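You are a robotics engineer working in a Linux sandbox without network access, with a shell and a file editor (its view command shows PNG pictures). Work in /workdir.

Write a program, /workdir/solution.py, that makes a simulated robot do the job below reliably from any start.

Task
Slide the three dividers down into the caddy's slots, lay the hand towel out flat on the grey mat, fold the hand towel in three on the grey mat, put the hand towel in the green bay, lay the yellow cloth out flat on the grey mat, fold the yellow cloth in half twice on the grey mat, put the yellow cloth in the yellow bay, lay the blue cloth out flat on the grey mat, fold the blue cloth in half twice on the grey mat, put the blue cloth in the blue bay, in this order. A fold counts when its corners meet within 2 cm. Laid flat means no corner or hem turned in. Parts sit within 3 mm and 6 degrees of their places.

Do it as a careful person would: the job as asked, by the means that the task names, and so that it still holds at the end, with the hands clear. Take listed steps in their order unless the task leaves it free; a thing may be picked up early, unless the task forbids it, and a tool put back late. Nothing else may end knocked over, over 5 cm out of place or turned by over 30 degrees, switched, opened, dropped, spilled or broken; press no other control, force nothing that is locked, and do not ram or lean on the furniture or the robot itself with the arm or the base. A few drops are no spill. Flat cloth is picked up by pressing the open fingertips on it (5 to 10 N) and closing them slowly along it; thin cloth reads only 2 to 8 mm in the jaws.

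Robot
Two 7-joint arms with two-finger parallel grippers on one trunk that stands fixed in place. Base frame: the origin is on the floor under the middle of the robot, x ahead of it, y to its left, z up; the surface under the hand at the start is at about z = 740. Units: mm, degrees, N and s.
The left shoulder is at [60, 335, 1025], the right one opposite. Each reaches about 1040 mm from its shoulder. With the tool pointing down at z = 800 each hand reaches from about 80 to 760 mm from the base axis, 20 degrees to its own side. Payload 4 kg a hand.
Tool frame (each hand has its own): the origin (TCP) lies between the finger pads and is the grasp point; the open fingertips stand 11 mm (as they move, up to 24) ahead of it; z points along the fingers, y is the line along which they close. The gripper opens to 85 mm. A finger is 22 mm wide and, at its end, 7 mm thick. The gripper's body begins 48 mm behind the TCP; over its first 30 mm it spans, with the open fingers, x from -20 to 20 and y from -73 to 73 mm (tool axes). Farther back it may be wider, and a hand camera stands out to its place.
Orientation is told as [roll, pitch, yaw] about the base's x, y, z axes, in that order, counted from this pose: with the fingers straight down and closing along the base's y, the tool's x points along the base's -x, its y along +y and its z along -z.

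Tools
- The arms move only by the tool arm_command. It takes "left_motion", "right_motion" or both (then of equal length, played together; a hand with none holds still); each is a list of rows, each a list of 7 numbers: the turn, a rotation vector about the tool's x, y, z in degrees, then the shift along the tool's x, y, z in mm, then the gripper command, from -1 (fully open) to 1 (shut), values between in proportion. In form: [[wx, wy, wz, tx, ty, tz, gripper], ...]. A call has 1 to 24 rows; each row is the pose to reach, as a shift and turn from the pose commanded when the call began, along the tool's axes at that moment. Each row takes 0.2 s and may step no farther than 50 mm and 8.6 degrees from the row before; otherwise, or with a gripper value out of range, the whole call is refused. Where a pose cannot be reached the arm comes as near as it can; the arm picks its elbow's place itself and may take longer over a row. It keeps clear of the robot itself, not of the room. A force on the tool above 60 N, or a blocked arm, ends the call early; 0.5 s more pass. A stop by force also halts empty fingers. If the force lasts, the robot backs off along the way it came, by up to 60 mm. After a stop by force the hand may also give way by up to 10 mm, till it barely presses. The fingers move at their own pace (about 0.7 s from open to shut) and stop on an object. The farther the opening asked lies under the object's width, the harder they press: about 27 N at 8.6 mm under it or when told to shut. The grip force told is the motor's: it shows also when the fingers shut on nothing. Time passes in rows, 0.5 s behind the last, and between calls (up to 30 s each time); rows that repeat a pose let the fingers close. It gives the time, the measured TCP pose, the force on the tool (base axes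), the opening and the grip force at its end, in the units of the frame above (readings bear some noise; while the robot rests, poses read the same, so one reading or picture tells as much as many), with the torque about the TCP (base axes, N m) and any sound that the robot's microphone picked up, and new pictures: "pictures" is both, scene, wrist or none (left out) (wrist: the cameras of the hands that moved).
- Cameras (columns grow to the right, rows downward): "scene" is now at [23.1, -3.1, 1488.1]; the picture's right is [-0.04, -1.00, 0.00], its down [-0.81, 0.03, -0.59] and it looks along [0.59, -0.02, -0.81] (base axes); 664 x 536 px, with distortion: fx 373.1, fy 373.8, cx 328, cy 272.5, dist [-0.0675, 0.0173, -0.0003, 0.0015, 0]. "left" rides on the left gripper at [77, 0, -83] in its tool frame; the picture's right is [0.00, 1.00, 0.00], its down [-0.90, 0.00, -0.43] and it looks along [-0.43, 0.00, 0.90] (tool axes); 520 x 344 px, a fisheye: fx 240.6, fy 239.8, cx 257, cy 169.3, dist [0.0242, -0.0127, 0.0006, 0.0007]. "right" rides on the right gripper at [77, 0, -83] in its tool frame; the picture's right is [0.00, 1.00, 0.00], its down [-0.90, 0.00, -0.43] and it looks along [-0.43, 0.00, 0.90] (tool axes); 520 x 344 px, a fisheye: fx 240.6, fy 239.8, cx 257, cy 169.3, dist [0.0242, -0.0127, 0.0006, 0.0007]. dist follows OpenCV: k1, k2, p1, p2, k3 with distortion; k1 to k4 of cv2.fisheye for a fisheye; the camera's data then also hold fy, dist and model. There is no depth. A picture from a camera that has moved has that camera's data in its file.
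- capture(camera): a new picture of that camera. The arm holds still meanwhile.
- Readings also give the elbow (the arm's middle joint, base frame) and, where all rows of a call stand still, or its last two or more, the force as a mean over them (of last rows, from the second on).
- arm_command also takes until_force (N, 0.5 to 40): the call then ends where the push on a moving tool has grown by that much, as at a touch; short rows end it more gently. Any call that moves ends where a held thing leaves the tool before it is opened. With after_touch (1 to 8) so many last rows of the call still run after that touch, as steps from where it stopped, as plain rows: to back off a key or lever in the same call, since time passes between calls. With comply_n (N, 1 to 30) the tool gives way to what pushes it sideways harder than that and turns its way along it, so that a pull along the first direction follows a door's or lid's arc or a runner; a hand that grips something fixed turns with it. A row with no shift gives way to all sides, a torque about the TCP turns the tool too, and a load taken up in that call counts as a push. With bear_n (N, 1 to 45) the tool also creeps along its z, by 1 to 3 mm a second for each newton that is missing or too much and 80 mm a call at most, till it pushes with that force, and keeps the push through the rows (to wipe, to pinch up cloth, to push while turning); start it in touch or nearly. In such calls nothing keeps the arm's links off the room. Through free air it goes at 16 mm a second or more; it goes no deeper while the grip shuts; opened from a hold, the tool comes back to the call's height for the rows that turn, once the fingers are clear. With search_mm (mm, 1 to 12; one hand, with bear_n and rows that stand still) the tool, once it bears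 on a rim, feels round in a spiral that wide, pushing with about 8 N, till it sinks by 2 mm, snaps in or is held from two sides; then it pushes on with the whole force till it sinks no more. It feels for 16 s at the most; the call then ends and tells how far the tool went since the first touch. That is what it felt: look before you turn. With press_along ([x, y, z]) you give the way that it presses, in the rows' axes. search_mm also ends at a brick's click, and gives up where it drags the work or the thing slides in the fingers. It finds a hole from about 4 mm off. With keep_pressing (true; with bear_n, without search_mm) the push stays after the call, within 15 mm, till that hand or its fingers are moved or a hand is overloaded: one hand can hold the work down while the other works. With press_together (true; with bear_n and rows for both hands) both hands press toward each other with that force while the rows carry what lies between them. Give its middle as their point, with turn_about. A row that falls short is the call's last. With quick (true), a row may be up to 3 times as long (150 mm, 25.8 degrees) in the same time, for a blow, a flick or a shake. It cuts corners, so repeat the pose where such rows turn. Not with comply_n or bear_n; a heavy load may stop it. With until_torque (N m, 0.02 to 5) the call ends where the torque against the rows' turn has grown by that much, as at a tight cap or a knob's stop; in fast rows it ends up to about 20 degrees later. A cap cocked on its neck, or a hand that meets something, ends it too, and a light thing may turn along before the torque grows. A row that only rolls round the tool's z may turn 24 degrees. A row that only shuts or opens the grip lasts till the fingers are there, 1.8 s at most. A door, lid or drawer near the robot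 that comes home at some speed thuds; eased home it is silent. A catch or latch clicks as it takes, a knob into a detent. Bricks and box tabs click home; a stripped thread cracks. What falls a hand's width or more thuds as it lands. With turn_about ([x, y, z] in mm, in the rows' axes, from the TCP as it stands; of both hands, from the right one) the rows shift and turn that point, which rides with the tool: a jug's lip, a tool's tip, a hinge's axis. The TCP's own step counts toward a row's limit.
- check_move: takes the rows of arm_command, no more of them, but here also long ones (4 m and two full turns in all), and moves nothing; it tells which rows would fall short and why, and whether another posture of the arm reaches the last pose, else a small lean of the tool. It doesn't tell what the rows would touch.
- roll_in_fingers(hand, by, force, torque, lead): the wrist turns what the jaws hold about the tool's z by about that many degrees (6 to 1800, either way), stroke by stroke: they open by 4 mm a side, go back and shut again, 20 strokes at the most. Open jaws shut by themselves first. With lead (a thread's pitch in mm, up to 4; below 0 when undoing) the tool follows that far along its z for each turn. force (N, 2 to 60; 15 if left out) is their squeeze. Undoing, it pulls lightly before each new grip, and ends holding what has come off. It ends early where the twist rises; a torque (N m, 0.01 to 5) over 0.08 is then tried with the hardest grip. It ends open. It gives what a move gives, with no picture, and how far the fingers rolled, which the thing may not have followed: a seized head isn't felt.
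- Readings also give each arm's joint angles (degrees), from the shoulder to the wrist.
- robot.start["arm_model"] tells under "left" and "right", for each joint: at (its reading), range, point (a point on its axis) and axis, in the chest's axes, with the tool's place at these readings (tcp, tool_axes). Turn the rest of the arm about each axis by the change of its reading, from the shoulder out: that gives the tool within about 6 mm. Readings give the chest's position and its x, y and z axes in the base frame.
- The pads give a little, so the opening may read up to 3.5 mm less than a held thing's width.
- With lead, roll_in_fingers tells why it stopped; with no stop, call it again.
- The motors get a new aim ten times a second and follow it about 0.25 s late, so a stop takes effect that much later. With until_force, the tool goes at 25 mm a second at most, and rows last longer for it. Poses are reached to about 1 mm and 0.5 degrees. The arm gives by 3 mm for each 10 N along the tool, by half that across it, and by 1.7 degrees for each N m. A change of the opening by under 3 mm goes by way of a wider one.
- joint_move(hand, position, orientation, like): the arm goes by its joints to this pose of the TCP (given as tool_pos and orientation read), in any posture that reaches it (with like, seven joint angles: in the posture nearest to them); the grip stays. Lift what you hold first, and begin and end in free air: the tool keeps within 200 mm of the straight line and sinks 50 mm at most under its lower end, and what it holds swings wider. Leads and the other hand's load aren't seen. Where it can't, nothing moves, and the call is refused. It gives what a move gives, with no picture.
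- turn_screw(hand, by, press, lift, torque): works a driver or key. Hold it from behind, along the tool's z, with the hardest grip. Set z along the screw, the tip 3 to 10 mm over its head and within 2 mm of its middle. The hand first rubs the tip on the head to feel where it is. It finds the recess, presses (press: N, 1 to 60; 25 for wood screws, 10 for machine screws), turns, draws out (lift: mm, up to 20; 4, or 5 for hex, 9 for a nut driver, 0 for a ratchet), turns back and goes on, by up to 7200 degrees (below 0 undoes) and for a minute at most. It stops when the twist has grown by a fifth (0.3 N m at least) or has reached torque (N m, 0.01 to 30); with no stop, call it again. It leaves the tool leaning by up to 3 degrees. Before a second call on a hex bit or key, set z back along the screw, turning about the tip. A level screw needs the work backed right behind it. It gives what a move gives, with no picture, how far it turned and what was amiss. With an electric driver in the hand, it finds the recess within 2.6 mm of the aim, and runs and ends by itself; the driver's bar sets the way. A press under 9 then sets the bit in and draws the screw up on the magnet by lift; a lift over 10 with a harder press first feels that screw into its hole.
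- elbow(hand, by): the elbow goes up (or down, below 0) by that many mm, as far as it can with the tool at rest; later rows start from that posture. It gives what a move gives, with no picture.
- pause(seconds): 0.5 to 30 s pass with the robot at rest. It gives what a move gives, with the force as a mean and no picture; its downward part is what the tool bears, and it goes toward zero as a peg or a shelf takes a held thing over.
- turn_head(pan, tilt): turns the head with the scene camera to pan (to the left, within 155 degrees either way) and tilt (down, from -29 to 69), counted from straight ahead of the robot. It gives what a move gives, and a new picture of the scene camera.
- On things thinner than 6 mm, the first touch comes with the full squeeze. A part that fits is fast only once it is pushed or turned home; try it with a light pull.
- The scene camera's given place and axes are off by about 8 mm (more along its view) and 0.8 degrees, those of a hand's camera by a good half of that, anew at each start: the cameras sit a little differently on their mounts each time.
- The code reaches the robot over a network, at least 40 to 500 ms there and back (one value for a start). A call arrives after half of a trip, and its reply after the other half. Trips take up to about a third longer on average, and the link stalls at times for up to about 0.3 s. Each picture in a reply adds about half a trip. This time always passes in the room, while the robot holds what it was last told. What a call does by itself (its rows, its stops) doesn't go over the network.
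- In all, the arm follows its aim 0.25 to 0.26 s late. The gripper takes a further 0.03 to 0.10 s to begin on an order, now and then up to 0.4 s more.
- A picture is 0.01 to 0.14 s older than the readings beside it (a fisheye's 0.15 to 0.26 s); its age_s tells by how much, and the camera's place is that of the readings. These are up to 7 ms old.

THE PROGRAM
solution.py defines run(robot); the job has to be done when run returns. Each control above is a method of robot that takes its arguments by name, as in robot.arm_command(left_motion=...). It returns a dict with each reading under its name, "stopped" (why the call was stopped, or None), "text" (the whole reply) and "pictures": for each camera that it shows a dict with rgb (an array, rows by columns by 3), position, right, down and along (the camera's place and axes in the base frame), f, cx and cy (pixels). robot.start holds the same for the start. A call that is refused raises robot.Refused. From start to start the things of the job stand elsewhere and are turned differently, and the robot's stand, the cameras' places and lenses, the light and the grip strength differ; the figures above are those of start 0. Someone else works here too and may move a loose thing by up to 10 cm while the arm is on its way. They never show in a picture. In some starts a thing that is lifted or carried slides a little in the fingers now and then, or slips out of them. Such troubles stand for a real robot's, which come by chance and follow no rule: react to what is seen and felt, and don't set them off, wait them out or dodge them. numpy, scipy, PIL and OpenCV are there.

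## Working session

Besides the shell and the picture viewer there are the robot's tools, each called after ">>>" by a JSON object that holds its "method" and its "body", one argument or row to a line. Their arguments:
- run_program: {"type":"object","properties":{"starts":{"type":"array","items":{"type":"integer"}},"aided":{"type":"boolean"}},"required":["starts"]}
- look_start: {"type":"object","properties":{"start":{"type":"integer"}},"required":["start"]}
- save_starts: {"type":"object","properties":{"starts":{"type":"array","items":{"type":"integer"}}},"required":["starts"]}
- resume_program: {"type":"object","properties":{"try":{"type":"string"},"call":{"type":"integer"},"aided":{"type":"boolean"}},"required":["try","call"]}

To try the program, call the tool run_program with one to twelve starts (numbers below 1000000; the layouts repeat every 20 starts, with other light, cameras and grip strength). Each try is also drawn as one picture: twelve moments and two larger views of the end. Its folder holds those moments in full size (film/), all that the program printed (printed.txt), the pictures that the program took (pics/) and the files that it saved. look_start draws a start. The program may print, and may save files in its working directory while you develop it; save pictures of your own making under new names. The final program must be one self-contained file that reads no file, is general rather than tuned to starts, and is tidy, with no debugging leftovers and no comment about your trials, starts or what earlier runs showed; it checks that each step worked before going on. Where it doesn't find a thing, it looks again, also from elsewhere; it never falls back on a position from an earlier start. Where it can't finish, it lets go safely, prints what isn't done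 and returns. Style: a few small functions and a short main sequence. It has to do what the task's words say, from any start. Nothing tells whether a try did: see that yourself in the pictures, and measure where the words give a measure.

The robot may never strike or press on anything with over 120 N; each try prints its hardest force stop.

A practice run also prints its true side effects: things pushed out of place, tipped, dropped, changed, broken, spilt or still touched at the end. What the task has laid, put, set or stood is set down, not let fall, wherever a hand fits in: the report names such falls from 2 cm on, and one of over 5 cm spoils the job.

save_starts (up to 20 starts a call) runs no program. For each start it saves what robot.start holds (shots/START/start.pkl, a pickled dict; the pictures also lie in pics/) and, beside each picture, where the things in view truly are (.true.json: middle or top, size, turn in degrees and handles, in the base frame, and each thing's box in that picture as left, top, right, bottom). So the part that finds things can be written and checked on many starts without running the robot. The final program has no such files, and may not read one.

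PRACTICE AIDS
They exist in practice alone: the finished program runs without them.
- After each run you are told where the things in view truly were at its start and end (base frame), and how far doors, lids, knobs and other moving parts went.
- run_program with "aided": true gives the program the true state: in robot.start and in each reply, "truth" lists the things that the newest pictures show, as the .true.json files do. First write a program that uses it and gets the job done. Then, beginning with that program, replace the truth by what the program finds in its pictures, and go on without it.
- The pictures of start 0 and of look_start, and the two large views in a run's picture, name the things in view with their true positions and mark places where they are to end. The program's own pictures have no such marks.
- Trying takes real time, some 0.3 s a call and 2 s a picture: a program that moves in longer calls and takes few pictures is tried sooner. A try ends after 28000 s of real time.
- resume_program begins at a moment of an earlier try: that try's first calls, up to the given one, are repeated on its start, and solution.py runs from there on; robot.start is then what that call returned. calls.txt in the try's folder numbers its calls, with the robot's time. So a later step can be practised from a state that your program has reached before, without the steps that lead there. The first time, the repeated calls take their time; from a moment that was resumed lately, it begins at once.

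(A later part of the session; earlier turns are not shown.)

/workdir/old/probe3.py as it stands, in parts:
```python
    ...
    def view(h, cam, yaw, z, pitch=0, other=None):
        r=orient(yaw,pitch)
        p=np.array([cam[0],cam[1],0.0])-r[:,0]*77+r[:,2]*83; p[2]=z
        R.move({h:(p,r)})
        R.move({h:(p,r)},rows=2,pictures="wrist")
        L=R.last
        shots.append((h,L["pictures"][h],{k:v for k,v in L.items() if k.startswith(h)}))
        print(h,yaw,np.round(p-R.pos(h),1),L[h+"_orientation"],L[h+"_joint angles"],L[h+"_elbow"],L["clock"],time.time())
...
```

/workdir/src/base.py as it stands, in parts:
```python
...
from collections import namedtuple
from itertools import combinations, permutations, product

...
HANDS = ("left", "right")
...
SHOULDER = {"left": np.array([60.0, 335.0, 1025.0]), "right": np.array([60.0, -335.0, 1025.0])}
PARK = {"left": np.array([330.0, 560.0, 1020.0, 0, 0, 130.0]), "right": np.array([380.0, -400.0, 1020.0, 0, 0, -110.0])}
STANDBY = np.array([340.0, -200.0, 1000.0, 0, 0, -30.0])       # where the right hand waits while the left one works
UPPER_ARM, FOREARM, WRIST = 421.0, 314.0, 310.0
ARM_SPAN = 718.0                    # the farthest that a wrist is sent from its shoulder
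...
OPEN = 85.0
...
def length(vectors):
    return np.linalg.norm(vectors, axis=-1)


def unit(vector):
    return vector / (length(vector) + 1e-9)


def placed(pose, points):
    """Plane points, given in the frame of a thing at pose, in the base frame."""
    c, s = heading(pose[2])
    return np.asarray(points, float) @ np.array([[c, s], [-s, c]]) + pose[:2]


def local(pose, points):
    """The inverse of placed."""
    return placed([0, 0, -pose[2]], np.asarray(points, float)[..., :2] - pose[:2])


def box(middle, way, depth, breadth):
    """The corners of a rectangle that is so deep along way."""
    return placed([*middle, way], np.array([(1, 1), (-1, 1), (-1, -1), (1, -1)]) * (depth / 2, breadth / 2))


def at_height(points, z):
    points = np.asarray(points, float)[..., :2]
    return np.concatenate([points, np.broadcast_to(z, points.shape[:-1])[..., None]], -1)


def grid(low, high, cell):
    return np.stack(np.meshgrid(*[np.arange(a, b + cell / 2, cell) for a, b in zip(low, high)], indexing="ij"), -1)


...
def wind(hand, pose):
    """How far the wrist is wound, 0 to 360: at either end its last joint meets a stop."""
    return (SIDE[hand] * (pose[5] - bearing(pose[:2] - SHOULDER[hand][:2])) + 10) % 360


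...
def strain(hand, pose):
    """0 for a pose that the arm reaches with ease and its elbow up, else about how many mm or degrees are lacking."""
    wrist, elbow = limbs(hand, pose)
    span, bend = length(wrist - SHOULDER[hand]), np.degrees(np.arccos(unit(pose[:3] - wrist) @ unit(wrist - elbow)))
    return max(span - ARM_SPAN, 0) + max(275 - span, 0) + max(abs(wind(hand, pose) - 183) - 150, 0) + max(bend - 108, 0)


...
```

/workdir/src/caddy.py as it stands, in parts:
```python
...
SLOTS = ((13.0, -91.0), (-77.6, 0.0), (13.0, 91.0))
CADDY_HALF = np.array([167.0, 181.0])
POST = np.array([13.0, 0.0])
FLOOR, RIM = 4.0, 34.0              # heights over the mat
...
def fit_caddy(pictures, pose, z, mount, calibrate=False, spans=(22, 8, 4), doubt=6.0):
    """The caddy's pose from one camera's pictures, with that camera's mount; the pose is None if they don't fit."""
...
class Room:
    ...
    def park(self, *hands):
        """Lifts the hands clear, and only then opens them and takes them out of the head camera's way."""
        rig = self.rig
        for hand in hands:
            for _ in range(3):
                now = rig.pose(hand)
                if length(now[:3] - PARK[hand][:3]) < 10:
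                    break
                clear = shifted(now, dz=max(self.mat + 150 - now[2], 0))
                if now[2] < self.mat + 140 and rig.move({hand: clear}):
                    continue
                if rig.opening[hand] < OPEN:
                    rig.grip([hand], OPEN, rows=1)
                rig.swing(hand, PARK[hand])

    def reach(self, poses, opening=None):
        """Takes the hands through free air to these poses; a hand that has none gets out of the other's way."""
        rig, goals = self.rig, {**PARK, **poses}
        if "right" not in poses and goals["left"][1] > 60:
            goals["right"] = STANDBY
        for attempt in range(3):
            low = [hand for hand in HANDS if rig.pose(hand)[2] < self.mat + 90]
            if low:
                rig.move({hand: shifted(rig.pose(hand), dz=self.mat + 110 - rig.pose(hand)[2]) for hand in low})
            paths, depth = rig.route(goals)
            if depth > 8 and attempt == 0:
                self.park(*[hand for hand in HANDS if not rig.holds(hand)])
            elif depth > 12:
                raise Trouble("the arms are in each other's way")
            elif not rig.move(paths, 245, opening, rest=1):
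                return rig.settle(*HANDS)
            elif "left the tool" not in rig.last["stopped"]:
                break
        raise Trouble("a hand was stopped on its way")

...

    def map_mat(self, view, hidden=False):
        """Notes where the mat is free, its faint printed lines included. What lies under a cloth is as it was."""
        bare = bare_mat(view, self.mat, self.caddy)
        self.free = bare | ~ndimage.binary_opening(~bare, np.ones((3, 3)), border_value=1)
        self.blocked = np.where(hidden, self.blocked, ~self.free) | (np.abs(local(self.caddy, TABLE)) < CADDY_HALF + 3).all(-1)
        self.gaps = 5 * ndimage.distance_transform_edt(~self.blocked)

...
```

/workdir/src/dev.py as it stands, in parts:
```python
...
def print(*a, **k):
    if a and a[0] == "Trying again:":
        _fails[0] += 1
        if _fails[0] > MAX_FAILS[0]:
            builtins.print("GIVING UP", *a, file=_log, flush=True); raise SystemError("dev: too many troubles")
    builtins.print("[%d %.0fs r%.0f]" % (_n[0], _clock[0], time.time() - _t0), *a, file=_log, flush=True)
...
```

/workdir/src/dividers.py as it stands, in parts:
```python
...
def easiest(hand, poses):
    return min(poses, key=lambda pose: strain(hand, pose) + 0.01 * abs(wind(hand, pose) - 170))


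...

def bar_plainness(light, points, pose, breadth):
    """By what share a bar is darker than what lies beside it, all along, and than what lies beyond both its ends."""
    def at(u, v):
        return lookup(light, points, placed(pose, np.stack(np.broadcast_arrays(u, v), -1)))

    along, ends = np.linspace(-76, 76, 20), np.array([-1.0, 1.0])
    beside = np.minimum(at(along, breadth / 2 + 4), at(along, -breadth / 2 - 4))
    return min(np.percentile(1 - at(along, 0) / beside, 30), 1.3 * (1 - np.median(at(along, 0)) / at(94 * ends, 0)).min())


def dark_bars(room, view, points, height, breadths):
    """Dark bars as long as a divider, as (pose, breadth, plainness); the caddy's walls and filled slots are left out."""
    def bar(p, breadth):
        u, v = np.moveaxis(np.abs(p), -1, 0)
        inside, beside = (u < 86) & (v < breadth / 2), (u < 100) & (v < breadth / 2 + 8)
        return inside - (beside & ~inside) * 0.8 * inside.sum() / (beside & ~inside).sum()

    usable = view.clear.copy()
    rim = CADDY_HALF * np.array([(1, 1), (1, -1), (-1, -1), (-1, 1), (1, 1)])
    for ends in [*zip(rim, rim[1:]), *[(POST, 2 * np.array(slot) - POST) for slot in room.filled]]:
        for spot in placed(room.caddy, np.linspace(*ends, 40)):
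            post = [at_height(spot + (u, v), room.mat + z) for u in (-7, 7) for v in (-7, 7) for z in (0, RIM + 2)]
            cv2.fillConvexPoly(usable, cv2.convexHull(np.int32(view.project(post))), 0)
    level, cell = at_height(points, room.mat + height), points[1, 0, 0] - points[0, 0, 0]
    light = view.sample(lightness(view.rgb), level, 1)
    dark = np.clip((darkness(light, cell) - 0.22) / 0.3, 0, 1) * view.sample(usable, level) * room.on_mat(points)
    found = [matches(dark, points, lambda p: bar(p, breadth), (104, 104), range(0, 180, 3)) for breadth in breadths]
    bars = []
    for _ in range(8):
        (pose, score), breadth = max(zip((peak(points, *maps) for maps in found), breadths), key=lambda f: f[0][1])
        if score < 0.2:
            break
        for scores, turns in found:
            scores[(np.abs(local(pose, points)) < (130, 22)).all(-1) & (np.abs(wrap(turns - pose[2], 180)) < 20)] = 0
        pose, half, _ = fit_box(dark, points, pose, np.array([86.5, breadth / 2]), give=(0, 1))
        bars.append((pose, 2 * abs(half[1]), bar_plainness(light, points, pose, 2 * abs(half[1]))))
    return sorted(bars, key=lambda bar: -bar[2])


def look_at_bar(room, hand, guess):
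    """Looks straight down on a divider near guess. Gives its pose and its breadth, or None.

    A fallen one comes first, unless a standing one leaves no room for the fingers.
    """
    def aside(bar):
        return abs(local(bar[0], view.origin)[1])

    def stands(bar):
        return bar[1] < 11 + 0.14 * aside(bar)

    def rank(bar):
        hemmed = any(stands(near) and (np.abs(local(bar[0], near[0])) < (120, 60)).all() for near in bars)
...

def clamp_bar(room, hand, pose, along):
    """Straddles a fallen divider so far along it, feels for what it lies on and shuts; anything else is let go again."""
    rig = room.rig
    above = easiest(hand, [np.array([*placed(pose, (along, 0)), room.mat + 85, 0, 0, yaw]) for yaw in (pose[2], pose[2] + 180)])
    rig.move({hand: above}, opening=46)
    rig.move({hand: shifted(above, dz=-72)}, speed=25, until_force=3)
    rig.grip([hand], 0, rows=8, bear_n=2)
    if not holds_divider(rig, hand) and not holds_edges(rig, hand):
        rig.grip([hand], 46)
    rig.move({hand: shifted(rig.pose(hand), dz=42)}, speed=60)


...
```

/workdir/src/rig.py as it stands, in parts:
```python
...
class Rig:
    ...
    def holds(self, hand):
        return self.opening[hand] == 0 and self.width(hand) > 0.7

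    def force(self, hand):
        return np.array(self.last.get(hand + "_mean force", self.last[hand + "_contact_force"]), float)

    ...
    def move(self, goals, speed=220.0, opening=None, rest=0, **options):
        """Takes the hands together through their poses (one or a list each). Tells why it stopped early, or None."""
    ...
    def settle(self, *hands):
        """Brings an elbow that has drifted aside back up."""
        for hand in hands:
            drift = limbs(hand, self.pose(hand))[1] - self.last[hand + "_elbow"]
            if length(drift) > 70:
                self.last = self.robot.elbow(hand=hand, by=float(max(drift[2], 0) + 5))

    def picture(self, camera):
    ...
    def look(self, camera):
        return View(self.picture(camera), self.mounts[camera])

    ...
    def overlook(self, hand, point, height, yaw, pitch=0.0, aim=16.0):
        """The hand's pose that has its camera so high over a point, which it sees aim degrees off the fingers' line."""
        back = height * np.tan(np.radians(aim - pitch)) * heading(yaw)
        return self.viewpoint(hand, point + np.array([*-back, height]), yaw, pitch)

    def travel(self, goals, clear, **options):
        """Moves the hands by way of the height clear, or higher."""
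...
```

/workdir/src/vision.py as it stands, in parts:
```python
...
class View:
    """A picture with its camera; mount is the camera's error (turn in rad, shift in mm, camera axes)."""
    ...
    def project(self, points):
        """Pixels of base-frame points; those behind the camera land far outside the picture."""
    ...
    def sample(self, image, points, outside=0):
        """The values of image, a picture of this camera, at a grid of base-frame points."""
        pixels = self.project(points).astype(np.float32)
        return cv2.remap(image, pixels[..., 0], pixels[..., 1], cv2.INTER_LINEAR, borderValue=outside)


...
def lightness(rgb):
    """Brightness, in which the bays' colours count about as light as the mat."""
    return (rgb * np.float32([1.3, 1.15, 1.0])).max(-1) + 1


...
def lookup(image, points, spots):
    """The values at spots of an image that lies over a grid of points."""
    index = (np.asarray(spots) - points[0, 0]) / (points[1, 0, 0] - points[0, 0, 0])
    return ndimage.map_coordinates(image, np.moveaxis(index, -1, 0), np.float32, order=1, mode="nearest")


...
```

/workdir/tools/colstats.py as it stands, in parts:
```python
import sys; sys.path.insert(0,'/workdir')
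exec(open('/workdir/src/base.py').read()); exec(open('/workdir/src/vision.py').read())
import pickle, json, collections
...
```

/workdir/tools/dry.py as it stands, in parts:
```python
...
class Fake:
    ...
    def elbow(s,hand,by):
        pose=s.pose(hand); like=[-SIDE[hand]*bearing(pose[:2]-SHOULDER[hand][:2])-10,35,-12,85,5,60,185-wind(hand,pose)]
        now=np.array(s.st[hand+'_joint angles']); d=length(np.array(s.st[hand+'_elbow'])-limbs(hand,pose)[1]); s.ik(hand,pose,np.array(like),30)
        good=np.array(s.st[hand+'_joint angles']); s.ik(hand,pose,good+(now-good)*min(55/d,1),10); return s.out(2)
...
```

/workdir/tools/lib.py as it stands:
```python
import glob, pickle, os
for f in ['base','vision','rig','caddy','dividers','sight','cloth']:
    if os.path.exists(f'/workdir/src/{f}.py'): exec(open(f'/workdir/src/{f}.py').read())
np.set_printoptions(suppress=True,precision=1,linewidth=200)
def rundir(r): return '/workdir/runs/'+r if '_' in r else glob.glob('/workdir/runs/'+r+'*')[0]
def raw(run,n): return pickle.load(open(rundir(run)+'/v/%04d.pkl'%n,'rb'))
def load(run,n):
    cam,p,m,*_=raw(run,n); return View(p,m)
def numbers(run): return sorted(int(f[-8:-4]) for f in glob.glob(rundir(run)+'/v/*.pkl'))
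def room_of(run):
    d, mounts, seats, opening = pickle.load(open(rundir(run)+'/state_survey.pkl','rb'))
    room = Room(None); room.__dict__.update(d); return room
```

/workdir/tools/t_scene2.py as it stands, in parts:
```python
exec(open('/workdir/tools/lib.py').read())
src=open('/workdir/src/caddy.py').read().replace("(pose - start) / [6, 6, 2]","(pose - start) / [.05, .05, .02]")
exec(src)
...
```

```bash
cd /workdir; grep -n "look_at_bar\|Trying\|seated\|STOP" runs/017_start307/log.txt | cut -c1-170 | head -40; cat > /tmp/t.py <<'E'
exec(open('/workdir/tools/lib.py').read())
run='017_start307'
room=room_of(run); room.filled=list(SLOTS[:2])
for n in (153,161,165):
    cam,p,m,*_=raw(run,n); v=View(p,m)
    c,_=fit_caddy([p],room.caddy,room.mat+FLOOR,m); print(n,'caddy',c)
    if c is not None: room.caddy=c
    g=np.array([391,-95.]); pts=grid(g-150,g+150,1.5)
    print(' standing',[(b[0],round(b[1],1),round(b[2],2)) for b in dark_bars(room,v,pts,RIM-2,(5,14))])
    print(' flat',[(b[0],round(b[1],1),round(b[2],2)) for b in dark_bars(room,v,pts,8,(28,))])
E
python3 /tmp/t.py
```

```text
2:[35 111s r323] look_at_bar (array([702.7, 347.3,  79.8]), np.float64(4.4080063318033105))
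4:[44 140s r348] STOP stopped in row 16 (left hand): the held thing left the tool; the commanded pose is now the measured one
5:[44 140s r348] Trying again: the divider is not in the fingers
6:[52 161s r392] look_at_bar (array([ 425.2, -173.9,  121.1]), np.float64(29.284496497908947))
7:[65 193s r433] look_at_bar (array([ 433.5, -169.6,  121.3]), np.float64(29.31011883498997))
8:[79 233s r471] look_at_bar (array([664.4, 354.2,  79.8]), np.float64(4.628653055194067))
11:[96 276s r514] seated True
12:[100 291s r536] look_at_bar (array([624.8, 361.9,  79.8]), np.float64(5.84203830877583))
14:[109 319s r559] STOP stopped in row 15 (left hand): the held thing left the tool; the commanded pose is now the measured one
15:[109 319s r559] Trying again: the divider is not in the fingers
16:[115 337s r582] look_at_bar None
17:[117 341s r593] look_at_bar None
18:[119 346s r604] look_at_bar None
19:[122 359s r614] look_at_bar (array([387.3, 119.1,  -0.5]), np.float64(28.984427279965317))
22:[149 428s r689] seated True
23:[153 443s r714] look_at_bar None
24:[156 456s r731] look_at_bar None
25:[159 466s r749] look_at_bar None
26:[161 476s r765] look_at_bar None
27:[163 482s r775] look_at_bar None
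28:[165 487s r787] look_at_bar None
29:[165 487s r787] Trying again: no divider is to be seen
30:[169 502s r810] look_at_bar None
31:[172 516s r821] look_at_bar None
32:[175 526s r833] look_at_bar None
33:[177 534s r846] look_at_bar None
34:[179 541s r857] look_at_bar None
35:[181 546s r865] look_at_bar None
36:[181 546s r865] Trying again: no divider is to be seen
37:[185 560s r887] look_at_bar None
38:[188 574s r903] look_at_bar None
39:[191 585s r920] look_at_bar None
40:[193 593s r933] look_at_bar None
41:[195 600s r943] look_at_bar None
42:[197 605s r955] look_at_bar None
43:[197 605s r955] Trying again: no divider is to be seen
44:[201 620s r973] look_at_bar None
45:[204 633s r987] look_at_bar None
46:[207 643s r1001] look_at_bar None
47:[209 651s r1014] look_at_bar None
153 caddy [ 451.4 -160.2   -0.1]
 standing [(array([ 398.2, -100.8,  176.8]), np.float64(15.3), np.float32(-0.04)), (array([531.8,  -1.2,   0. ]), np.float64(5.4), np.float32(-0.2)), (array([260.8, -89.7,  90.2]), np.float64(5.1), np.float32(-0.41)), (array([399.9,  -1.5,   0.2]), np.float64(5.5), np.float32(-1.05))]
 flat [(array([391. , -94.8, 176.9]), np.float64(29.3), np.float32(0.25)), (array([391. , -94.8,  -3.1]), np.float64(29.3), np.float32(0.25)), (array([ 387.5, -114.1,  157.9]), np.float64(18.9), np.float32(-0.44))]
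161 caddy [ 451.9 -159.5    0. ]
 standing [(array([ 413.9, -101.3,  176.8]), np.float64(11.2), np.float32(0.0)), (array([ 482.2, -170. ,   91.5]), np.float64(6.2), np.float32(-0.15))]
 flat [(array([392.3, -94.4, 177. ]), np.float64(29.1), np.float32(0.31)), (array([392.3, -94.4,  -3. ]), np.float64(29.1), np.float32(0.31)), (array([ 388.3, -112.6,  158.7]), np.float64(17.8), np.float32(-0.34))]
165 caddy [ 451.7 -159.8    0.1]
 standing [(array([388.3, -90.1, 177.1]), np.float64(15.3), np.float32(-0.0)), (array([518.2,  10.8,   0. ]), np.float64(5.5), np.float32(-0.04)), (array([309.5, -93.5,  15.1]), np.float64(8.1), np.float32(-0.05)), (array([306.7, -63.9, 157.1]), np.float64(8.6), np.float32(-0.13)), (array([268.4, -65.6,  90.5]), np.float64(10.5), np.float32(-0.14)), (array([304.5, -74. ,  90. ]), np.float64(6.0), np.float32(-0.14)), (array([388. ,  10.2,   0.3]), np.float64(7.0), np.float32(-0.53)), (array([ 304.7, -199.6,   90. ]), np.float64(5.4), np.float32(-0.93))]
 flat [(array([389.7, -93.2, 176.9]), np.float64(29.6), np.float32(0.08)), (array([ 380.4, -104.1,   -3. ]), np.float64(6.9), np.float32(0.03)), (array([317. , -77. , 158.7]), np.float64(6.6), np.float32(-0.05))]
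```

```bash
cd /workdir; cat > /tmp/t.py <<'E'
exec(open('/workdir/tools/lib.py').read())
run='017_start307'
room=room_of(run); room.filled=list(SLOTS[:2])
for n,pose in ((153,[391,-94.8,176.9]),(161,[392.3,-94.4,177]),(165,[389.7,-93.2,176.9]),(50,[425.2,-173.9,121.1])):
    v=load(run,n); pose=np.array(pose)
    for u,w in ((0,0),(80,0),(-80,0),(90,0),(94,0),(98,0),(-90,0),(-94,0),(0,19),(0,-19),(70,19)):
        print((u,w),v.sample(v.rgb,at_height(placed(pose,(u,w)),room.mat+8)[None,None])[0,0],end=' ')
    print()
E
python3 /tmp/t.py; sed -n 52,80p runs/017_start307/spy.txt | cut -c1-210 | grep -n "until\|bear" ; cat tools/t_div2.py | head -30
```

```text
(0, 0) [52 55 56] (80, 0) [42 45 45] (-80, 0) [67 68 67] (90, 0) [24 53 92] (94, 0) [23 50 86] (98, 0) [38 55 79] (-90, 0) [ 73 145  79] (-94, 0) [ 73 149  81] (0, 19) [ 38  75 125] (0, -19) [ 43  82 137] (70, 19) [ 32  68 117] 
(0, 0) [64 67 68] (80, 0) [53 57 58] (-80, 0) [61 64 65] (90, 0) [ 34  68 114] (94, 0) [ 31  64 109] (98, 0) [45 65 95] (-90, 0) [ 64 138  73] (-94, 0) [ 69 145  77] (0, 19) [ 47  92 154] (0, -19) [ 50 101 168] (70, 19) [ 40  84 141] 
(0, 0) [59 62 63] (80, 0) [40 43 45] (-80, 0) [61 63 63] (90, 0) [24 51 85] (94, 0) [22 47 80] (98, 0) [22 41 66] (-90, 0) [ 66 146  75] (-94, 0) [ 68 149  76] (0, 19) [ 46  88 147] (0, -19) [ 46  88 148] (70, 19) [ 36  72 121] 
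(0, 0) [65 67 67] (80, 0) [72 76 78] (-80, 0) [63 64 66] (90, 0) [ 60 111 183] (94, 0) [ 4  7 12] (98, 0) [0 0 0] (-90, 0) [ 64 136  71] (-94, 0) [ 66 144  76] (0, 19) [190 161  48] (0, -19) [139 139 135] (70, 19) [ 57 105 172] 
6:81 arm_command {'left_motion': 6, 'until_force': 5} 238.6 ([664.0, 361.6, 784.6], [0.3, 15.4, 79.7], [1.4, 0.2, 0.0], 25.6, 0.1, [-25.7, 64.6, -38.1, 60.8, 21.0, 66.8, 96.6]) None
15:92 arm_command {'left_motion': 7, 'until_force': 12} 269.6 ([463.6, -243.3, 784.7], [-0.2, 15.6, 90.0], [-0.5, -0.1, 5.4], 3.1, 29.7, [41.2, 61.5, -22.2, 60.1, 12.9, 48.4, 32.2]) None
22:102 arm_command {'left_motion': 6, 'until_force': 5} 296.1 ([625.4, 367.9, 784.4], [-0.2, 14.8, 79.9], [0.6, -0.7, 0.7], 25.5, 0.0, [-29.8, 60.4, -38.7, 72.5, 21.7, 60.1, 95.0]) None
import sys,time
exec(open('tools/lib.py').read())
ims=[]
for run,n in [('008_start0',33),('008_start0',63),('008_start104',36),('008_start115',36),('008_start107',33)]:
    room=Room(None); d=pickle.load(open(f'runs/{run}/state_survey.pkl','rb'))[0]; room.__dict__.update(d); room.filled=[]
    room.map_mat(load(run,[k for k in numbers(run) if k>30][0]))
    v=load(run,n); v.clear[:]=1; g=v.origin[:2]+20*unit(v.axes[:2,2]); pts=grid(g-150,g+150,1.5)
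    light=v.sample(lightness(v.rgb),at_height(pts,room.mat+20),1)
    dark=np.clip((0.78-light/ndimage.grey_closing(light,32))/0.3,0,1)
    ims.append(np.vstack([light.clip(0,255),dark*255]))
    print(run[4:],n,' '.join('(%.0f %.0f %.0f b%.0f p%.2f)'%(*p,b,q) for p,b,q in dark_bars(room,v,pts,(5,14,30))[:5]))
cv2.imwrite('view/m.png',cv2.resize(np.hstack(ims).astype(np.uint8),None,fx=1.4,fy=1.4))
```

```bash
cd /workdir; awk '$1>=53 && $1<=74' runs/017_start307/spy.txt | sed -E 's/, \[[-0-9., ]+\]\) /) /' | cut -c1-200
```

```text
53 arm_command {'right_motion': 3} 166.4 ([425.3, -173.9, 826.0], [0.0, 0.1, -58.9], [0.5, -0.7, 0.6], 46.5, 0.0) None
54 arm_command {'right_motion': 15, 'until_force': 3} 168.7 ([423.6, -173.0, 795.4], [0.1, 0.1, -58.9], [0.0, 1.0, 0.7], 46.5, 0.2) stopped in row 8 (right hand): the force on the tool changed by as m
55 arm_command {'right_motion': 9, 'bear_n': 2} 171.4 ([423.7, -174.1, 792.7], [0.3, -0.1, -59.0], [-0.2, -0.6, -1.2], 0.0, 26.4) None
56 arm_command {'right_motion': 3} 173.3 ([423.6, -174.2, 792.6], [0.3, -0.1, -59.0], [-0.2, -0.7, -1.3], 45.9, 0.1) None
57 arm_command {'right_motion': 4} 174.8 ([424.2, -173.6, 835.0], [0.4, -0.1, -59.0], [-0.5, -0.2, 0.1], 46.0, 0.0) None
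58 arm_command {'right_motion': 2} 175.8 ([424.8, -173.9, 890.9], [0.5, -0.1, -58.9], [-0.3, -0.6, 0.1], 46.0, 0.3) None
59 arm_command {'right_motion': 2} 177.3 ([424.2, -173.9, 890.2], [0.4, -0.1, -59.0], [-0.2, -0.5, 0.7], 84.9, 0.1) None
60 joint_move {'hand': 'right', 'position': [380.0, -400.0, 1020.0], 'orientation': [0.0, 0.0, -110.0], 'like': [-21.481991354748097, 35.0, -12.0, 85.0, 5.0, 60.0, 76.48199135474809]} 179.9 ([379.7, -
62 arm_command {'right_motion': 8} 185.6 ([454.5, -256.0, 927.7], [-0.1, 0.1, -90.5], [1.0, 0.3, -0.5], 84.9, 0.0) None
64 arm_command {'right_motion': 8} 192.6 ([437.5, -173.5, 928.5], [-0.1, 0.0, -58.8], [-0.3, -0.3, -1.2], 84.9, 0.0) None
66 arm_command {'right_motion': 3} 197.6 ([413.4, -140.4, 825.3], [-0.2, 0.0, -58.9], [0.3, -0.3, 0.3], 46.2, 0.0) None
67 arm_command {'right_motion': 15, 'until_force': 3} 201.2 ([417.6, -137.8, 765.7], [0.1, -0.2, -58.4], [0.7, 0.0, 0.4], 46.2, 0.5) stopped in row 15 (right hand): the force on the tool changed by as
68 arm_command {'right_motion': 9, 'bear_n': 2} 204.9 ([417.1, -139.0, 767.4], [0.0, -0.1, -58.8], [-0.2, 0.2, 0.5], 30.2, 28.4) None
69 arm_command {'right_motion': 4} 206.3 ([417.5, -137.9, 810.4], [0.0, -0.1, -58.8], [0.7, 0.4, -0.2], 30.2, 28.3) None
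70 arm_command {'right_motion': 20} 211.0 ([420.4, 119.5, 801.1], [-0.2, 0.2, -179.6], [0.2, 0.0, 0.1], 30.2, 27.8) None
71 arm_command {'right_motion': 9, 'until_force': 3} 213.6 ([418.9, 119.8, 763.9], [-0.3, 0.1, 179.9], [0.3, 0.7, 0.7], 30.2, 28.4) stopped in row 9 (right hand): the force on the tool changed by as m
72 arm_command {'right_motion': 3} 215.1 ([418.9, 119.2, 763.7], [0.1, 0.1, 179.9], [0.5, -0.2, 0.5], 45.6, 0.0) None
73 arm_command {'right_motion': 2} 216.2 ([417.0, 120.0, 824.4], [0.0, 0.2, 179.9], [-0.1, 0.9, -0.4], 45.6, 0.1) None
74 arm_command {'right_motion': 2} 217.3 ([417.5, 117.2, 890.2], [0.0, 0.1, 179.9], [-0.8, 1.3, -0.6], 45.6, 0.1) None
```

```bash
cd /workdir; mkdir -p old/src_017; cp src/*.py old/src_017/; python3 - <<'E'
import re
def sub(f,a,b):
    s=open(f).read(); assert s.count(a)==1,(f,a,s.count(a)); open(f,'w').write(s.replace(a,b))
d='src/dividers.py'
sub(d,'''def bar_plainness(light, points, pose, breadth):
    """By what share a bar is darker than what lies beside it, all along, and than what lies beyond both its ends."""
    def at(u, v):
        return lookup(light, points, placed(pose, np.stack(np.broadcast_arrays(u, v), -1)))

    along, ends = np.linspace(-76, 76, 20), np.array([-1.0, 1.0])
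    beside = np.minimum(at(along, breadth / 2 + 4), at(along, -breadth / 2 - 4))
    return min(np.percentile(1 - at(along, 0) / beside, 30), 1.3 * (1 - np.median(at(along, 0)) / at(94 * ends, 0)).min())
''','''def bar_plainness(light, points, pose, breadth):
    """By what share a bar is darker than what lies beside it, all along, and than what lies beyond its ends.

    One end will do for a bar that is just as broad as a divider is high.
    """
    def at(u, v):
        return lookup(light, points, placed(pose, np.stack(np.broadcast_arrays(u, v), -1)))

    along, ends = np.linspace(-76, 76, 20), np.array([-1.0, 1.0])
    beside = np.minimum(at(along, breadth / 2 + 4), at(along, -breadth / 2 - 4))
    beyond = 1.3 * (1 - np.median(at(along, 0)) / at(94 * ends, 0))
    return min(np.percentile(1 - at(along, 0) / beside, 30), beyond.max() if 28 < breadth < 31 else beyond.min())
''')
sub(d,'''    usable = view.clear.copy()
    rim = CADDY_HALF * np.array([(1, 1), (1, -1), (-1, -1), (-1, 1), (1, 1)])
    for ends in [*zip(rim, rim[1:]), *[(POST, 2 * np.array(slot) - POST) for slot in room.filled]]:
        for spot in placed(room.caddy, np.linspace(*ends, 40)):
            post = [at_height(spot + (u, v), room.mat + z) for u in (-7, 7) for v in (-7, 7) for z in (0, RIM + 2)]
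            cv2.fillConvexPoly(usable, cv2.convexHull(np.int32(view.project(post))), 0)
''','''    usable = view.clear.copy()
    for spot in room.walls():
        post = [at_height(spot + (u, v), room.mat + z) for u in (-7, 7) for v in (-7, 7) for z in (0, RIM + 2)]
        cv2.fillConvexPoly(usable, cv2.convexHull(np.int32(view.project(post))), 0)
''')
sub(d,'''    light = view.sample(lightness(view.rgb), level, 1)
    dark = np.clip((darkness''','''    light = view.sample(lightness(view.rgb), level, 1)
    vivid = light + view.sample(np.ptp(view.rgb, axis=-1) * np.float32(0.7), level)
    dark = np.clip((darkness''')
sub(d,"bar_plainness(light, points, pose, 2 * abs(half[1]))","bar_plainness(vivid, points, pose, 2 * abs(half[1]))")
sub(d,'''def clamp_bar(room, hand, pose, along):
    """Straddles a fallen divider so far along it, feels for what it lies on and shuts; anything else is let go again."""
    rig = room.rig
    above''','''def clamp_bar(room, hand, pose, wish):
    """Straddles a fallen divider about so far along it, feels for what it lies on and shuts; anything else is let go again."""
    def crowding(along):
        return ((np.abs(local(pose, np.vstack([room.walls(), placed(room.caddy, POST)])) - (along, 0)) < (24, 43)).all(1)).sum()

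    rig, along = room.rig, min(range(-60, 61, 10), key=lambda along: abs(along - wish) + 200 * crowding(along))
    above''')
c='src/caddy.py'
sub(c,'''    def map_mat(self''','''    def walls(self):
        """Points all along the caddy's walls and the dividers that are home."""
        rim = box((0, 0), 0, *2 * CADDY_HALF)
        ends = [*zip(rim, np.roll(rim, 1, 0)), *[(POST, 2 * np.array(slot) - POST) for slot in self.filled]]
        return placed(self.caddy, np.vstack([np.linspace(*pair, 40) for pair in ends]))

    def map_mat(self''')
sub(c,"if length(now[:3] - PARK[hand][:3]) < 10:","if length(now[:3] - PARK[hand][:3]) < 10 and not rig.twisted(hand):")
sub(c,'''        for attempt in range(3):
            low =''','''        for attempt in range(4):
            self.park(*[hand for hand in HANDS if rig.twisted(hand) and not rig.holds(hand)])
            low =''')
sub(c,'''            elif not rig.move(paths, 245, opening, rest=1):
                return rig.settle(*HANDS)
            elif "left the tool" not in rig.last["stopped"]:
                break
''','''            elif rig.move(paths, 245, opening, rest=1):
                if "left the tool" not in rig.last["stopped"]:
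                    break
            elif attempt or not any(map(rig.twisted, poses)):
                return rig.settle(*HANDS)
''')
r='src/rig.py'
sub(r,'''    def force(self, hand):''','''    def twisted(self, hand):
        """Whether the shoulder has turned over into the posture that leaves its joints little room."""
        first, _, third = np.abs(self.last[hand + "_joint angles"][:3])
        return first > 112 or third > 120

    def force(self, hand):''')
sub(r,'''            if length(drift) > 70:
                self.last = self.robot.elbow(hand=hand, by=float(max(drift[2], 0) + 5))''','''            if length(drift) > 70:
                with suppress(self.robot.Refused):
                    self.last = self.robot.elbow(hand=hand, by=float(np.clip(drift[2] + 5, 5, 200)))''')
b='src/base.py'
sub(b,"from itertools","from contextlib import suppress\nfrom itertools")
sub(b,"STANDBY = np.array([340.0, -200.0, 1000.0, 0, 0, -30.0])       #","STANDBY = np.array([370.0, -215.0, 965.0, 0, 0, -30.0])        #")
sub(b,'''    return max(span - ARM_SPAN, 0) + max(275 - span, 0) + max(abs(wind(hand, pose) - 183) - 150, 0) + max(bend - 108, 0)''',
'''    ahead = (elbow - SHOULDER[hand])[:2] @ unit((wrist - SHOULDER[hand])[:2])
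    return sum(max(lack, 0) for lack in (span - ARM_SPAN, 275 - span, abs(wind(hand, pose) - 183) - 150, bend - 108, (30 - ahead) / 5))''')
E
cat > /tmp/t.py <<'E'
exec(open('/workdir/tools/lib.py').read())
# every hand picture taken in the divider phase of 017 and 016: which bars pass
for run in sorted(glob.glob('/workdir/runs/017_start*')):
    run=run.split('/')[-1]; room=room_of(run); room.filled=[]
    log=open(rundir(run)+'/log.txt').read().split('\n')
    for l in log:
        if 'seated True' in l: room.filled.append(SLOTS[len(room.filled)])
        if 'look_at_bar' in l and ('None' in l or run[-3:] in('304','307')):
            n=int(l[1:].split()[0]); cam,p,m,*_=raw(run,n); v=View(p,m)
            if n>170 and run[-3:]=='307': continue
            if run[-3:]=='307' and n>66: room.caddy=np.array([451.6,-160,0.])
            g=v.origin[:2]+70*unit(v.axes[:2,2]); pts=grid(g-150,g+150,1.5)
            a=[b for b in dark_bars(room,v,pts,RIM-2,(5,14)) if b[1]<20 and b[2]>0.1]+[b for b in dark_bars(room,v,pts,8,(28,)) if 20<b[1]<38 and b[2]>0.15]
            print(run[-3:],n,'None' in l,' '.join('(%.0f %.0f %.0f b%.0f p%.2f)'%(*p,b,q) for p,b,q in a))
E
python3 /tmp/t.py; grep -n "look_at_bar\|Trying\|seated\|STOP" runs/017_start304/log.txt | cut -c1-120 | sed -n 1,14p
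```

```text
304 35 False (632 342 67 b13 p0.54) (665 328 67 b9 p0.41) (698 316 67 b5 p0.31)
304 56 False (630 344 67 b10 p0.42) (663 332 67 b5 p0.28)
304 77 True (629 346 66 b6 p0.16)
304 80 True 
304 82 True (581 -400 177 b13 p0.18)
304 85 True 
304 87 True 
304 89 True 
304 93 True (629 347 66 b5 p0.19)
304 96 True (634 -390 -0 b6 p0.15)
304 98 True 
304 100 True 
304 102 True 
304 104 True 
304 108 False (629 346 66 b6 p0.32)
307 35 False (632 361 80 b11 p0.58) (667 354 80 b7 p0.47) (703 347 80 b4 p0.46)
307 52 False (425 -174 121 b29 p0.59) (425 -174 121 b29 p0.59)
307 65 False (433 -170 121 b29 p0.59) (433 -170 121 b29 p0.59)
307 79 False (629 361 80 b7 p0.46) (664 354 80 b5 p0.44)
307 100 False (625 362 80 b6 p0.50)
307 115 True (389 -94 177 b30 p0.59)
307 117 True (389 -95 177 b30 p0.59)
307 119 True (389 -94 -3 b29 p0.61) (389 -94 177 b29 p0.61)
307 122 False (387 119 -1 b29 p0.39) (387 119 -1 b29 p0.39)
307 153 True (391 -95 -3 b29 p0.59) (391 -95 177 b29 p0.59)
307 156 True 
307 159 True (620 -397 -0 b23 p0.20)
307 161 True (391 -95 178 b29 p0.61) (391 -95 178 b29 p0.61)
307 163 True 
307 165 True (390 -93 177 b30 p0.62) (344 -91 177 b30 p0.62)
307 169 True (391 -95 177 b29 p0.60) (391 -95 -3 b29 p0.59)
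2:[35 114s r316] look_at_bar (array([698. , 315.8,  66.8]), np.float64(4.899263684419262))
5:[52 158s r367] seated True
6:[56 174s r387] look_at_bar (array([662.6, 331.6,  66.6]), np.float64(5.0878109394230515))
9:[73 216s r433] seated True
10:[77 235s r457] look_at_bar None
11:[80 250s r476] look_at_bar None
12:[82 259s r488] look_at_bar None
13:[85 271s r502] look_at_bar None
14:[87 276s r510] look_at_bar None
15:[89 282s r522] look_at_bar None
16:[89 282s r522] Trying again: no divider is to be seen
17:[93 297s r548] look_at_bar None
18:[96 312s r567] look_at_bar None
19:[98 320s r587] look_at_bar None
```

```bash
cd /workdir; python3 - <<'E'
def sub(f,a,b):
    s=open(f).read(); assert s.count(a)==1,(f,a,s.count(a)); open(f,'w').write(s.replace(a,b))
d='src/dividers.py'
sub(d,'''def look_at_bar(room, hand, guess):''','''def bars_below(room, hand, spot):
    """Looks straight down on a spot. Gives the view and the bars in it that may be dividers, standing or fallen."""
    rig, points = room.rig, grid(spot[:2] - 150, spot[:2] + 150, 1.5)
    poses = [rig.overlook(hand, at_height(spot, room.mat + 20), 250, yaw, pitch) for yaw in (spot[2], spot[2] + 180) for pitch in (0, 10)]
    rig.travel({hand: easiest(hand, poses)}, room.mat + 110, opening=OPEN, rest=1)
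    view = rig.look(hand)
    return view, ([bar for bar in dark_bars(room, view, points, RIM - 2, (5, 14)) if bar[1] < 20 and bar[2] > 0.08]
                  + [bar for bar in dark_bars(room, view, points, 8, (28,)) if 20 < bar[1] < 38 and bar[2] > 0.3])


def look_at_bar(room, hand, guess):''')
sub(d,'''    rig = room.rig
    for _ in range(4):
        poses = [rig.overlook(hand, at_height(guess, room.mat + 20), 250, yaw, pitch)
                 for yaw in (guess[2], guess[2] + 180) for pitch in (0, 10)]
        rig.travel({hand: easiest(hand, poses)}, room.mat + 110, opening=OPEN, rest=1)
        view = rig.look(hand)
        points = grid(guess[:2] - 150, guess[:2] + 150, 1.5)
        bars = [bar for bar in dark_bars(room, view, points, RIM - 2, (5, 14)) if bar[1] < 20 and bar[2] > 0.19]
        bars += [bar for bar in dark_bars(room, view, points, 8, (28,)) if 20 < bar[1] < 38 and bar[2] > 0.3]
        if not bars:
''','''    def shows_face(pose):
        beside = bars_below(room, hand, np.array([*placed(pose, (0, 40)), pose[2]]))[1]
        return any(bar[2] > 0.33 and (np.abs(local(pose, bar[0])) < (25, 12)).all() for bar in beside)

    for _ in range(4):
        view, bars = bars_below(room, hand, guess)
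        bars = [bar for bar in bars if bar[2] > 0.22] or [bar for bar in bars[:1] if stands(bar) and shows_face(bar[0])]
        if not bars:
''')
sub(d,'''    A fallen one comes first, unless a standing one leaves no room for the fingers.
''','''    A fallen one comes first, unless a standing one leaves no room for the fingers. A faint bar must show its face from aside.
''')
sub(d,'''    rig, along = room.rig, min''','''    rig, along = room.rig, min''')
E
grep -h "PINCH S \|PINCH F2\|PINCH F1" runs/017_start*/log.txt | sed -E 's/\[[0-9]+ [0-9]+s r[0-9]+\] PINCH //; s/\(\[[-0-9., ]+\], /(/g' | sort | cut -c1-70 | awk '{printf "%s; ", $0}'; echo; grep -h "bear_n" runs/017_start301/spy.txt | tail -4 | sed -E 's/, \[[-0-9., ]+\]\) /) /g' | cut -c1-260
```

```text
F1 {'left': (2.3), 'right': (3.0)}; F1 {'left': (2.6), 'right': (1.8)}; F1 {'left': (2.6), 'right': (2.8)}; F1 {'left': (2.8), 'right': (3.2)}; F1 {'left': (2.9), 'right': (2.7)}; F1 {'left': (2.9), 'right': (2.8)}; F1 {'left': (3.0), 'right': (2.4)}; F1 {'left': (3.0), 'right': (2.9)}; F2 mid {'left': (2.9)}; F2 roll34 {'left': (2.3)}; F2 roll34 {'left': (2.6)}; F2 roll44 {'left': (2.3)}; F2 roll44 {'left': (4.9)}; F2 roll44 {'left': (8.2)}; F2 two {'left': (5.2), 'right': (3.6)}; F2 two {'left': (6.2), 'right': (3.2)}; S brush flip {'right': (5.5)}; S brush nat {'right': (3.6)}; S brush nat {'right': (4.2)}; S lean flip {'right': (15.0)}; S lean nat {'right': (3.6)}; S towel {'right': (13.1), 'left': (6.0)}; S towel {'right': (13.2), 'left': (16.3)}; S towel {'right': (6.8), 'left': (14.4)}; 
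454 arm_command {'left_motion': 4, 'bear_n': 10} 1206.3 ([336.1, 524.5, 761.1], [-3.9, 0.0, 90.0], [-1.3, -0.7, 10.1], 59.3, 2.5) None
455 arm_command {'left_motion': 13, 'bear_n': 10} 1209.5 ([363.8, 524.4, 766.8], [-4.4, 0.1, 89.9], [-2.5, 0.6, 10.3], 3.9, 7.2) None
466 arm_command {'left_motion': 4, 'bear_n': 10} 1235.1 ([479.9, 452.8, 761.4], [-4.3, 0.2, -167.0], [-1.0, -1.3, 10.9], 58.8, 2.4) None
467 arm_command {'left_motion': 13, 'bear_n': 10} 1238.3 ([474.8, 479.4, 767.8], [-4.4, 0.4, -167.1], [-0.2, -2.4, 10.2], 6.3, 10.9) None
```

```bash
cd /workdir; cat > /tmp/t.py <<'E'
import glob,re,pickle,sys
for f in sorted(glob.glob('/workdir/runs/017_start*/log.txt')):
    d=f[:-8]; mat=pickle.load(open(d+'/state_survey.pkl','rb'))[0]['mat']
    spy={int(l.split()[0]):l for l in open(d+'/spy.txt')}
    for l in open(f):
        m=re.match(r'\[(\d+) .*PINCH (S \w+|F2 two|F2 mid|F3)',l)
        if m and (m[2]!='F3' or d[-1] in '12'):
            n=int(m[1]); out=[]
            for k in range(n-4,n+1):
                if k in spy and ('bear_n' in spy[k] or k==n):
                    hs=re.findall(r'\(\[([-\d., ]+)\], \[([-\d., ]+)\], \[([-\d., ]+)\], ([\d.-]+),',spy[k])
                    out.append(' & '.join('z%.1f r%.0f p%.0f F%.0f,%.0f,%.0f w%s'%(float(a.split(',')[2])-mat,*map(float,b.split(',')[:2]),*map(float,c.split(',')),w) for a,b,c,w in hs))
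            print(d[-3:],n,m[2],' | '.join(out))
E
python3 /tmp/t.py
```

```text
302 332 F2 mid z18.1 r-0 p0 F-2,2,20 w67.7 | z25.7 r0 p-0 F-0,0,2 w5.7 | z25.4 r0 p-0 F-4,3,20 w2.9 | z30.1 r0 p-0 F-0,-1,-0 w2.9
304 259 S lean z20.9 r4 p0 F-2,-4,10 w57.2 | z25.8 r4 p0 F-3,-1,10 w15.0 | z31.1 r4 p0 F-1,-0,-0 w15.0
305 177 F2 two z19.7 r0 p-22 F1,4,16 w67.9 & z19.0 r1 p16 F-2,-3,15 w67.6 | z26.1 r1 p-22 F2,0,16 w6.7 & z26.4 r1 p16 F0,1,18 w5.2 | z31.4 r0 p-22 F0,-2,0 w6.2 & z27.5 r-0 p16 F-0,3,1 w3.2
305 196 S brush z20.3 r-4 p0 F-0,-3,11 w56.9 | z30.4 r-4 p1 F3,-2,14 w8.0 | z36.9 r-4 p0 F-2,-0,7 w5.5
306 460 S towel z25.2 r4 p-0 F-1,1,9 w54.0 & z24.5 r4 p0 F-0,-2,8 w54.3 | z31.2 r4 p0 F3,-0,9 w6.2 & z30.4 r4 p0 F-4,1,11 w13.1 | z38.5 r4 p0 F1,-1,-0 w6.0 & z36.9 r4 p0 F1,1,0 w13.1
308 192 S brush z20.4 r4 p0 F-2,-4,10 w57.6 | z25.6 r4 p0 F-3,-1,12 w7.5 | z30.6 r4 p0 F-0,-1,1 w3.6
308 468 S towel z24.8 r4 p0 F0,0,9 w54.6 & z24.9 r5 p0 F1,-2,7 w54.6 | z30.2 r4 p0 F2,-0,9 w16.3 & z30.6 r4 p1 F-3,0,10 w13.4 | z37.6 r4 p-0 F0,0,0 w16.3 & z37.2 r4 p0 F-1,0,1 w13.2
309 331 S towel z24.8 r4 p0 F0,2,10 w54.3 & z24.3 r5 p0 F0,-0,8 w54.2 | z30.7 r4 p0 F3,-0,8 w14.8 & z30.2 r4 p0 F-4,-1,10 w7.5 | z37.2 r4 p0 F0,0,-0 w14.4 & z36.6 r4 p0 F-1,-0,1 w6.8
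310 177 S brush z20.2 r-4 p-0 F-1,-4,11 w57.3 | z25.6 r-4 p-1 F-4,1,11 w7.6 | z31.5 r-4 p-0 F-0,0,2 w4.2
311 378 F2 two z19.5 r0 p-22 F0,1,16 w67.2 & z19.4 r-0 p16 F-1,-3,16 w67.1 | z25.6 r0 p-22 F-1,-0,3 w38.1 & z24.8 r-1 p16 F-0,-1,2 w35.1 | z27.0 r1 p-22 F2,2,17 w7.2 & z26.1 r-0 p17 F-1,-3,17 w4.2 | z32.3 r0 p-22 F0,-1,-1 w5.2 & z28.7 r-1 p16 F1,-0,0 w3.6
311 398 S lean z20.2 r-4 p0 F-2,-4,11 w57.2 | z27.3 r-4 p0 F3,0,9 w5.9 | z31.8 r-4 p-0 F1,-0,1 w3.6
311 447 F3 z23.4 r0 p-0 F-2,-0,10 w48.6 & z23.5 r0 p-0 F-1,-1,10 w48.7 | z26.3 r0 p0 F-0,0,10 w6.1 & z26.6 r0 p-0 F-1,1,10 w6.4 | z34.1 r0 p-0 F-1,0,1 w4.3 & z33.2 r-0 p-0 F-0,0,-1 w6.1
312 136 F3 z23.3 r0 p1 F-2,1,10 w48.4 & z23.8 r0 p2 F-0,-0,10 w48.9 | z26.5 r0 p1 F1,2,10 w4.0 & z26.5 r1 p2 F-1,1,9 w4.0 | z34.1 r0 p1 F0,-0,1 w4.0 & z31.5 r0 p2 F0,-1,0 w4.0
312 230 F3 z23.5 r0 p1 F-1,1,10 w48.7 & z23.6 r-0 p1 F-0,-2,10 w48.4 | z26.7 r0 p1 F-1,2,10 w4.2 & z26.3 r0 p1 F-1,2,10 w4.4 | z34.5 r0 p1 F1,-0,-0 w4.2 & z31.3 r-0 p1 F0,-0,0 w4.2
312 353 F3 z23.5 r0 p0 F-1,-0,10 w48.5 & z23.1 r-0 p0 F-2,-2,10 w49.0 | z26.3 r0 p0 F-0,1,10 w3.9 & z26.7 r0 p0 F1,1,10 w5.3 | z34.6 r0 p-0 F1,0,-0 w3.9 & z33.1 r-0 p0 F-1,-0,0 w5.3
312 395 F3 z23.8 r0 p0 F-2,1,11 w48.4 & z23.4 r0 p-0 F-1,-1,10 w48.4 | z26.6 r0 p0 F-1,2,10 w5.8 & z26.5 r0 p-0 F0,1,10 w6.5 | z34.7 r0 p0 F-1,-0,-0 w5.8 & z31.8 r-0 p0 F1,-1,1 w4.1
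```

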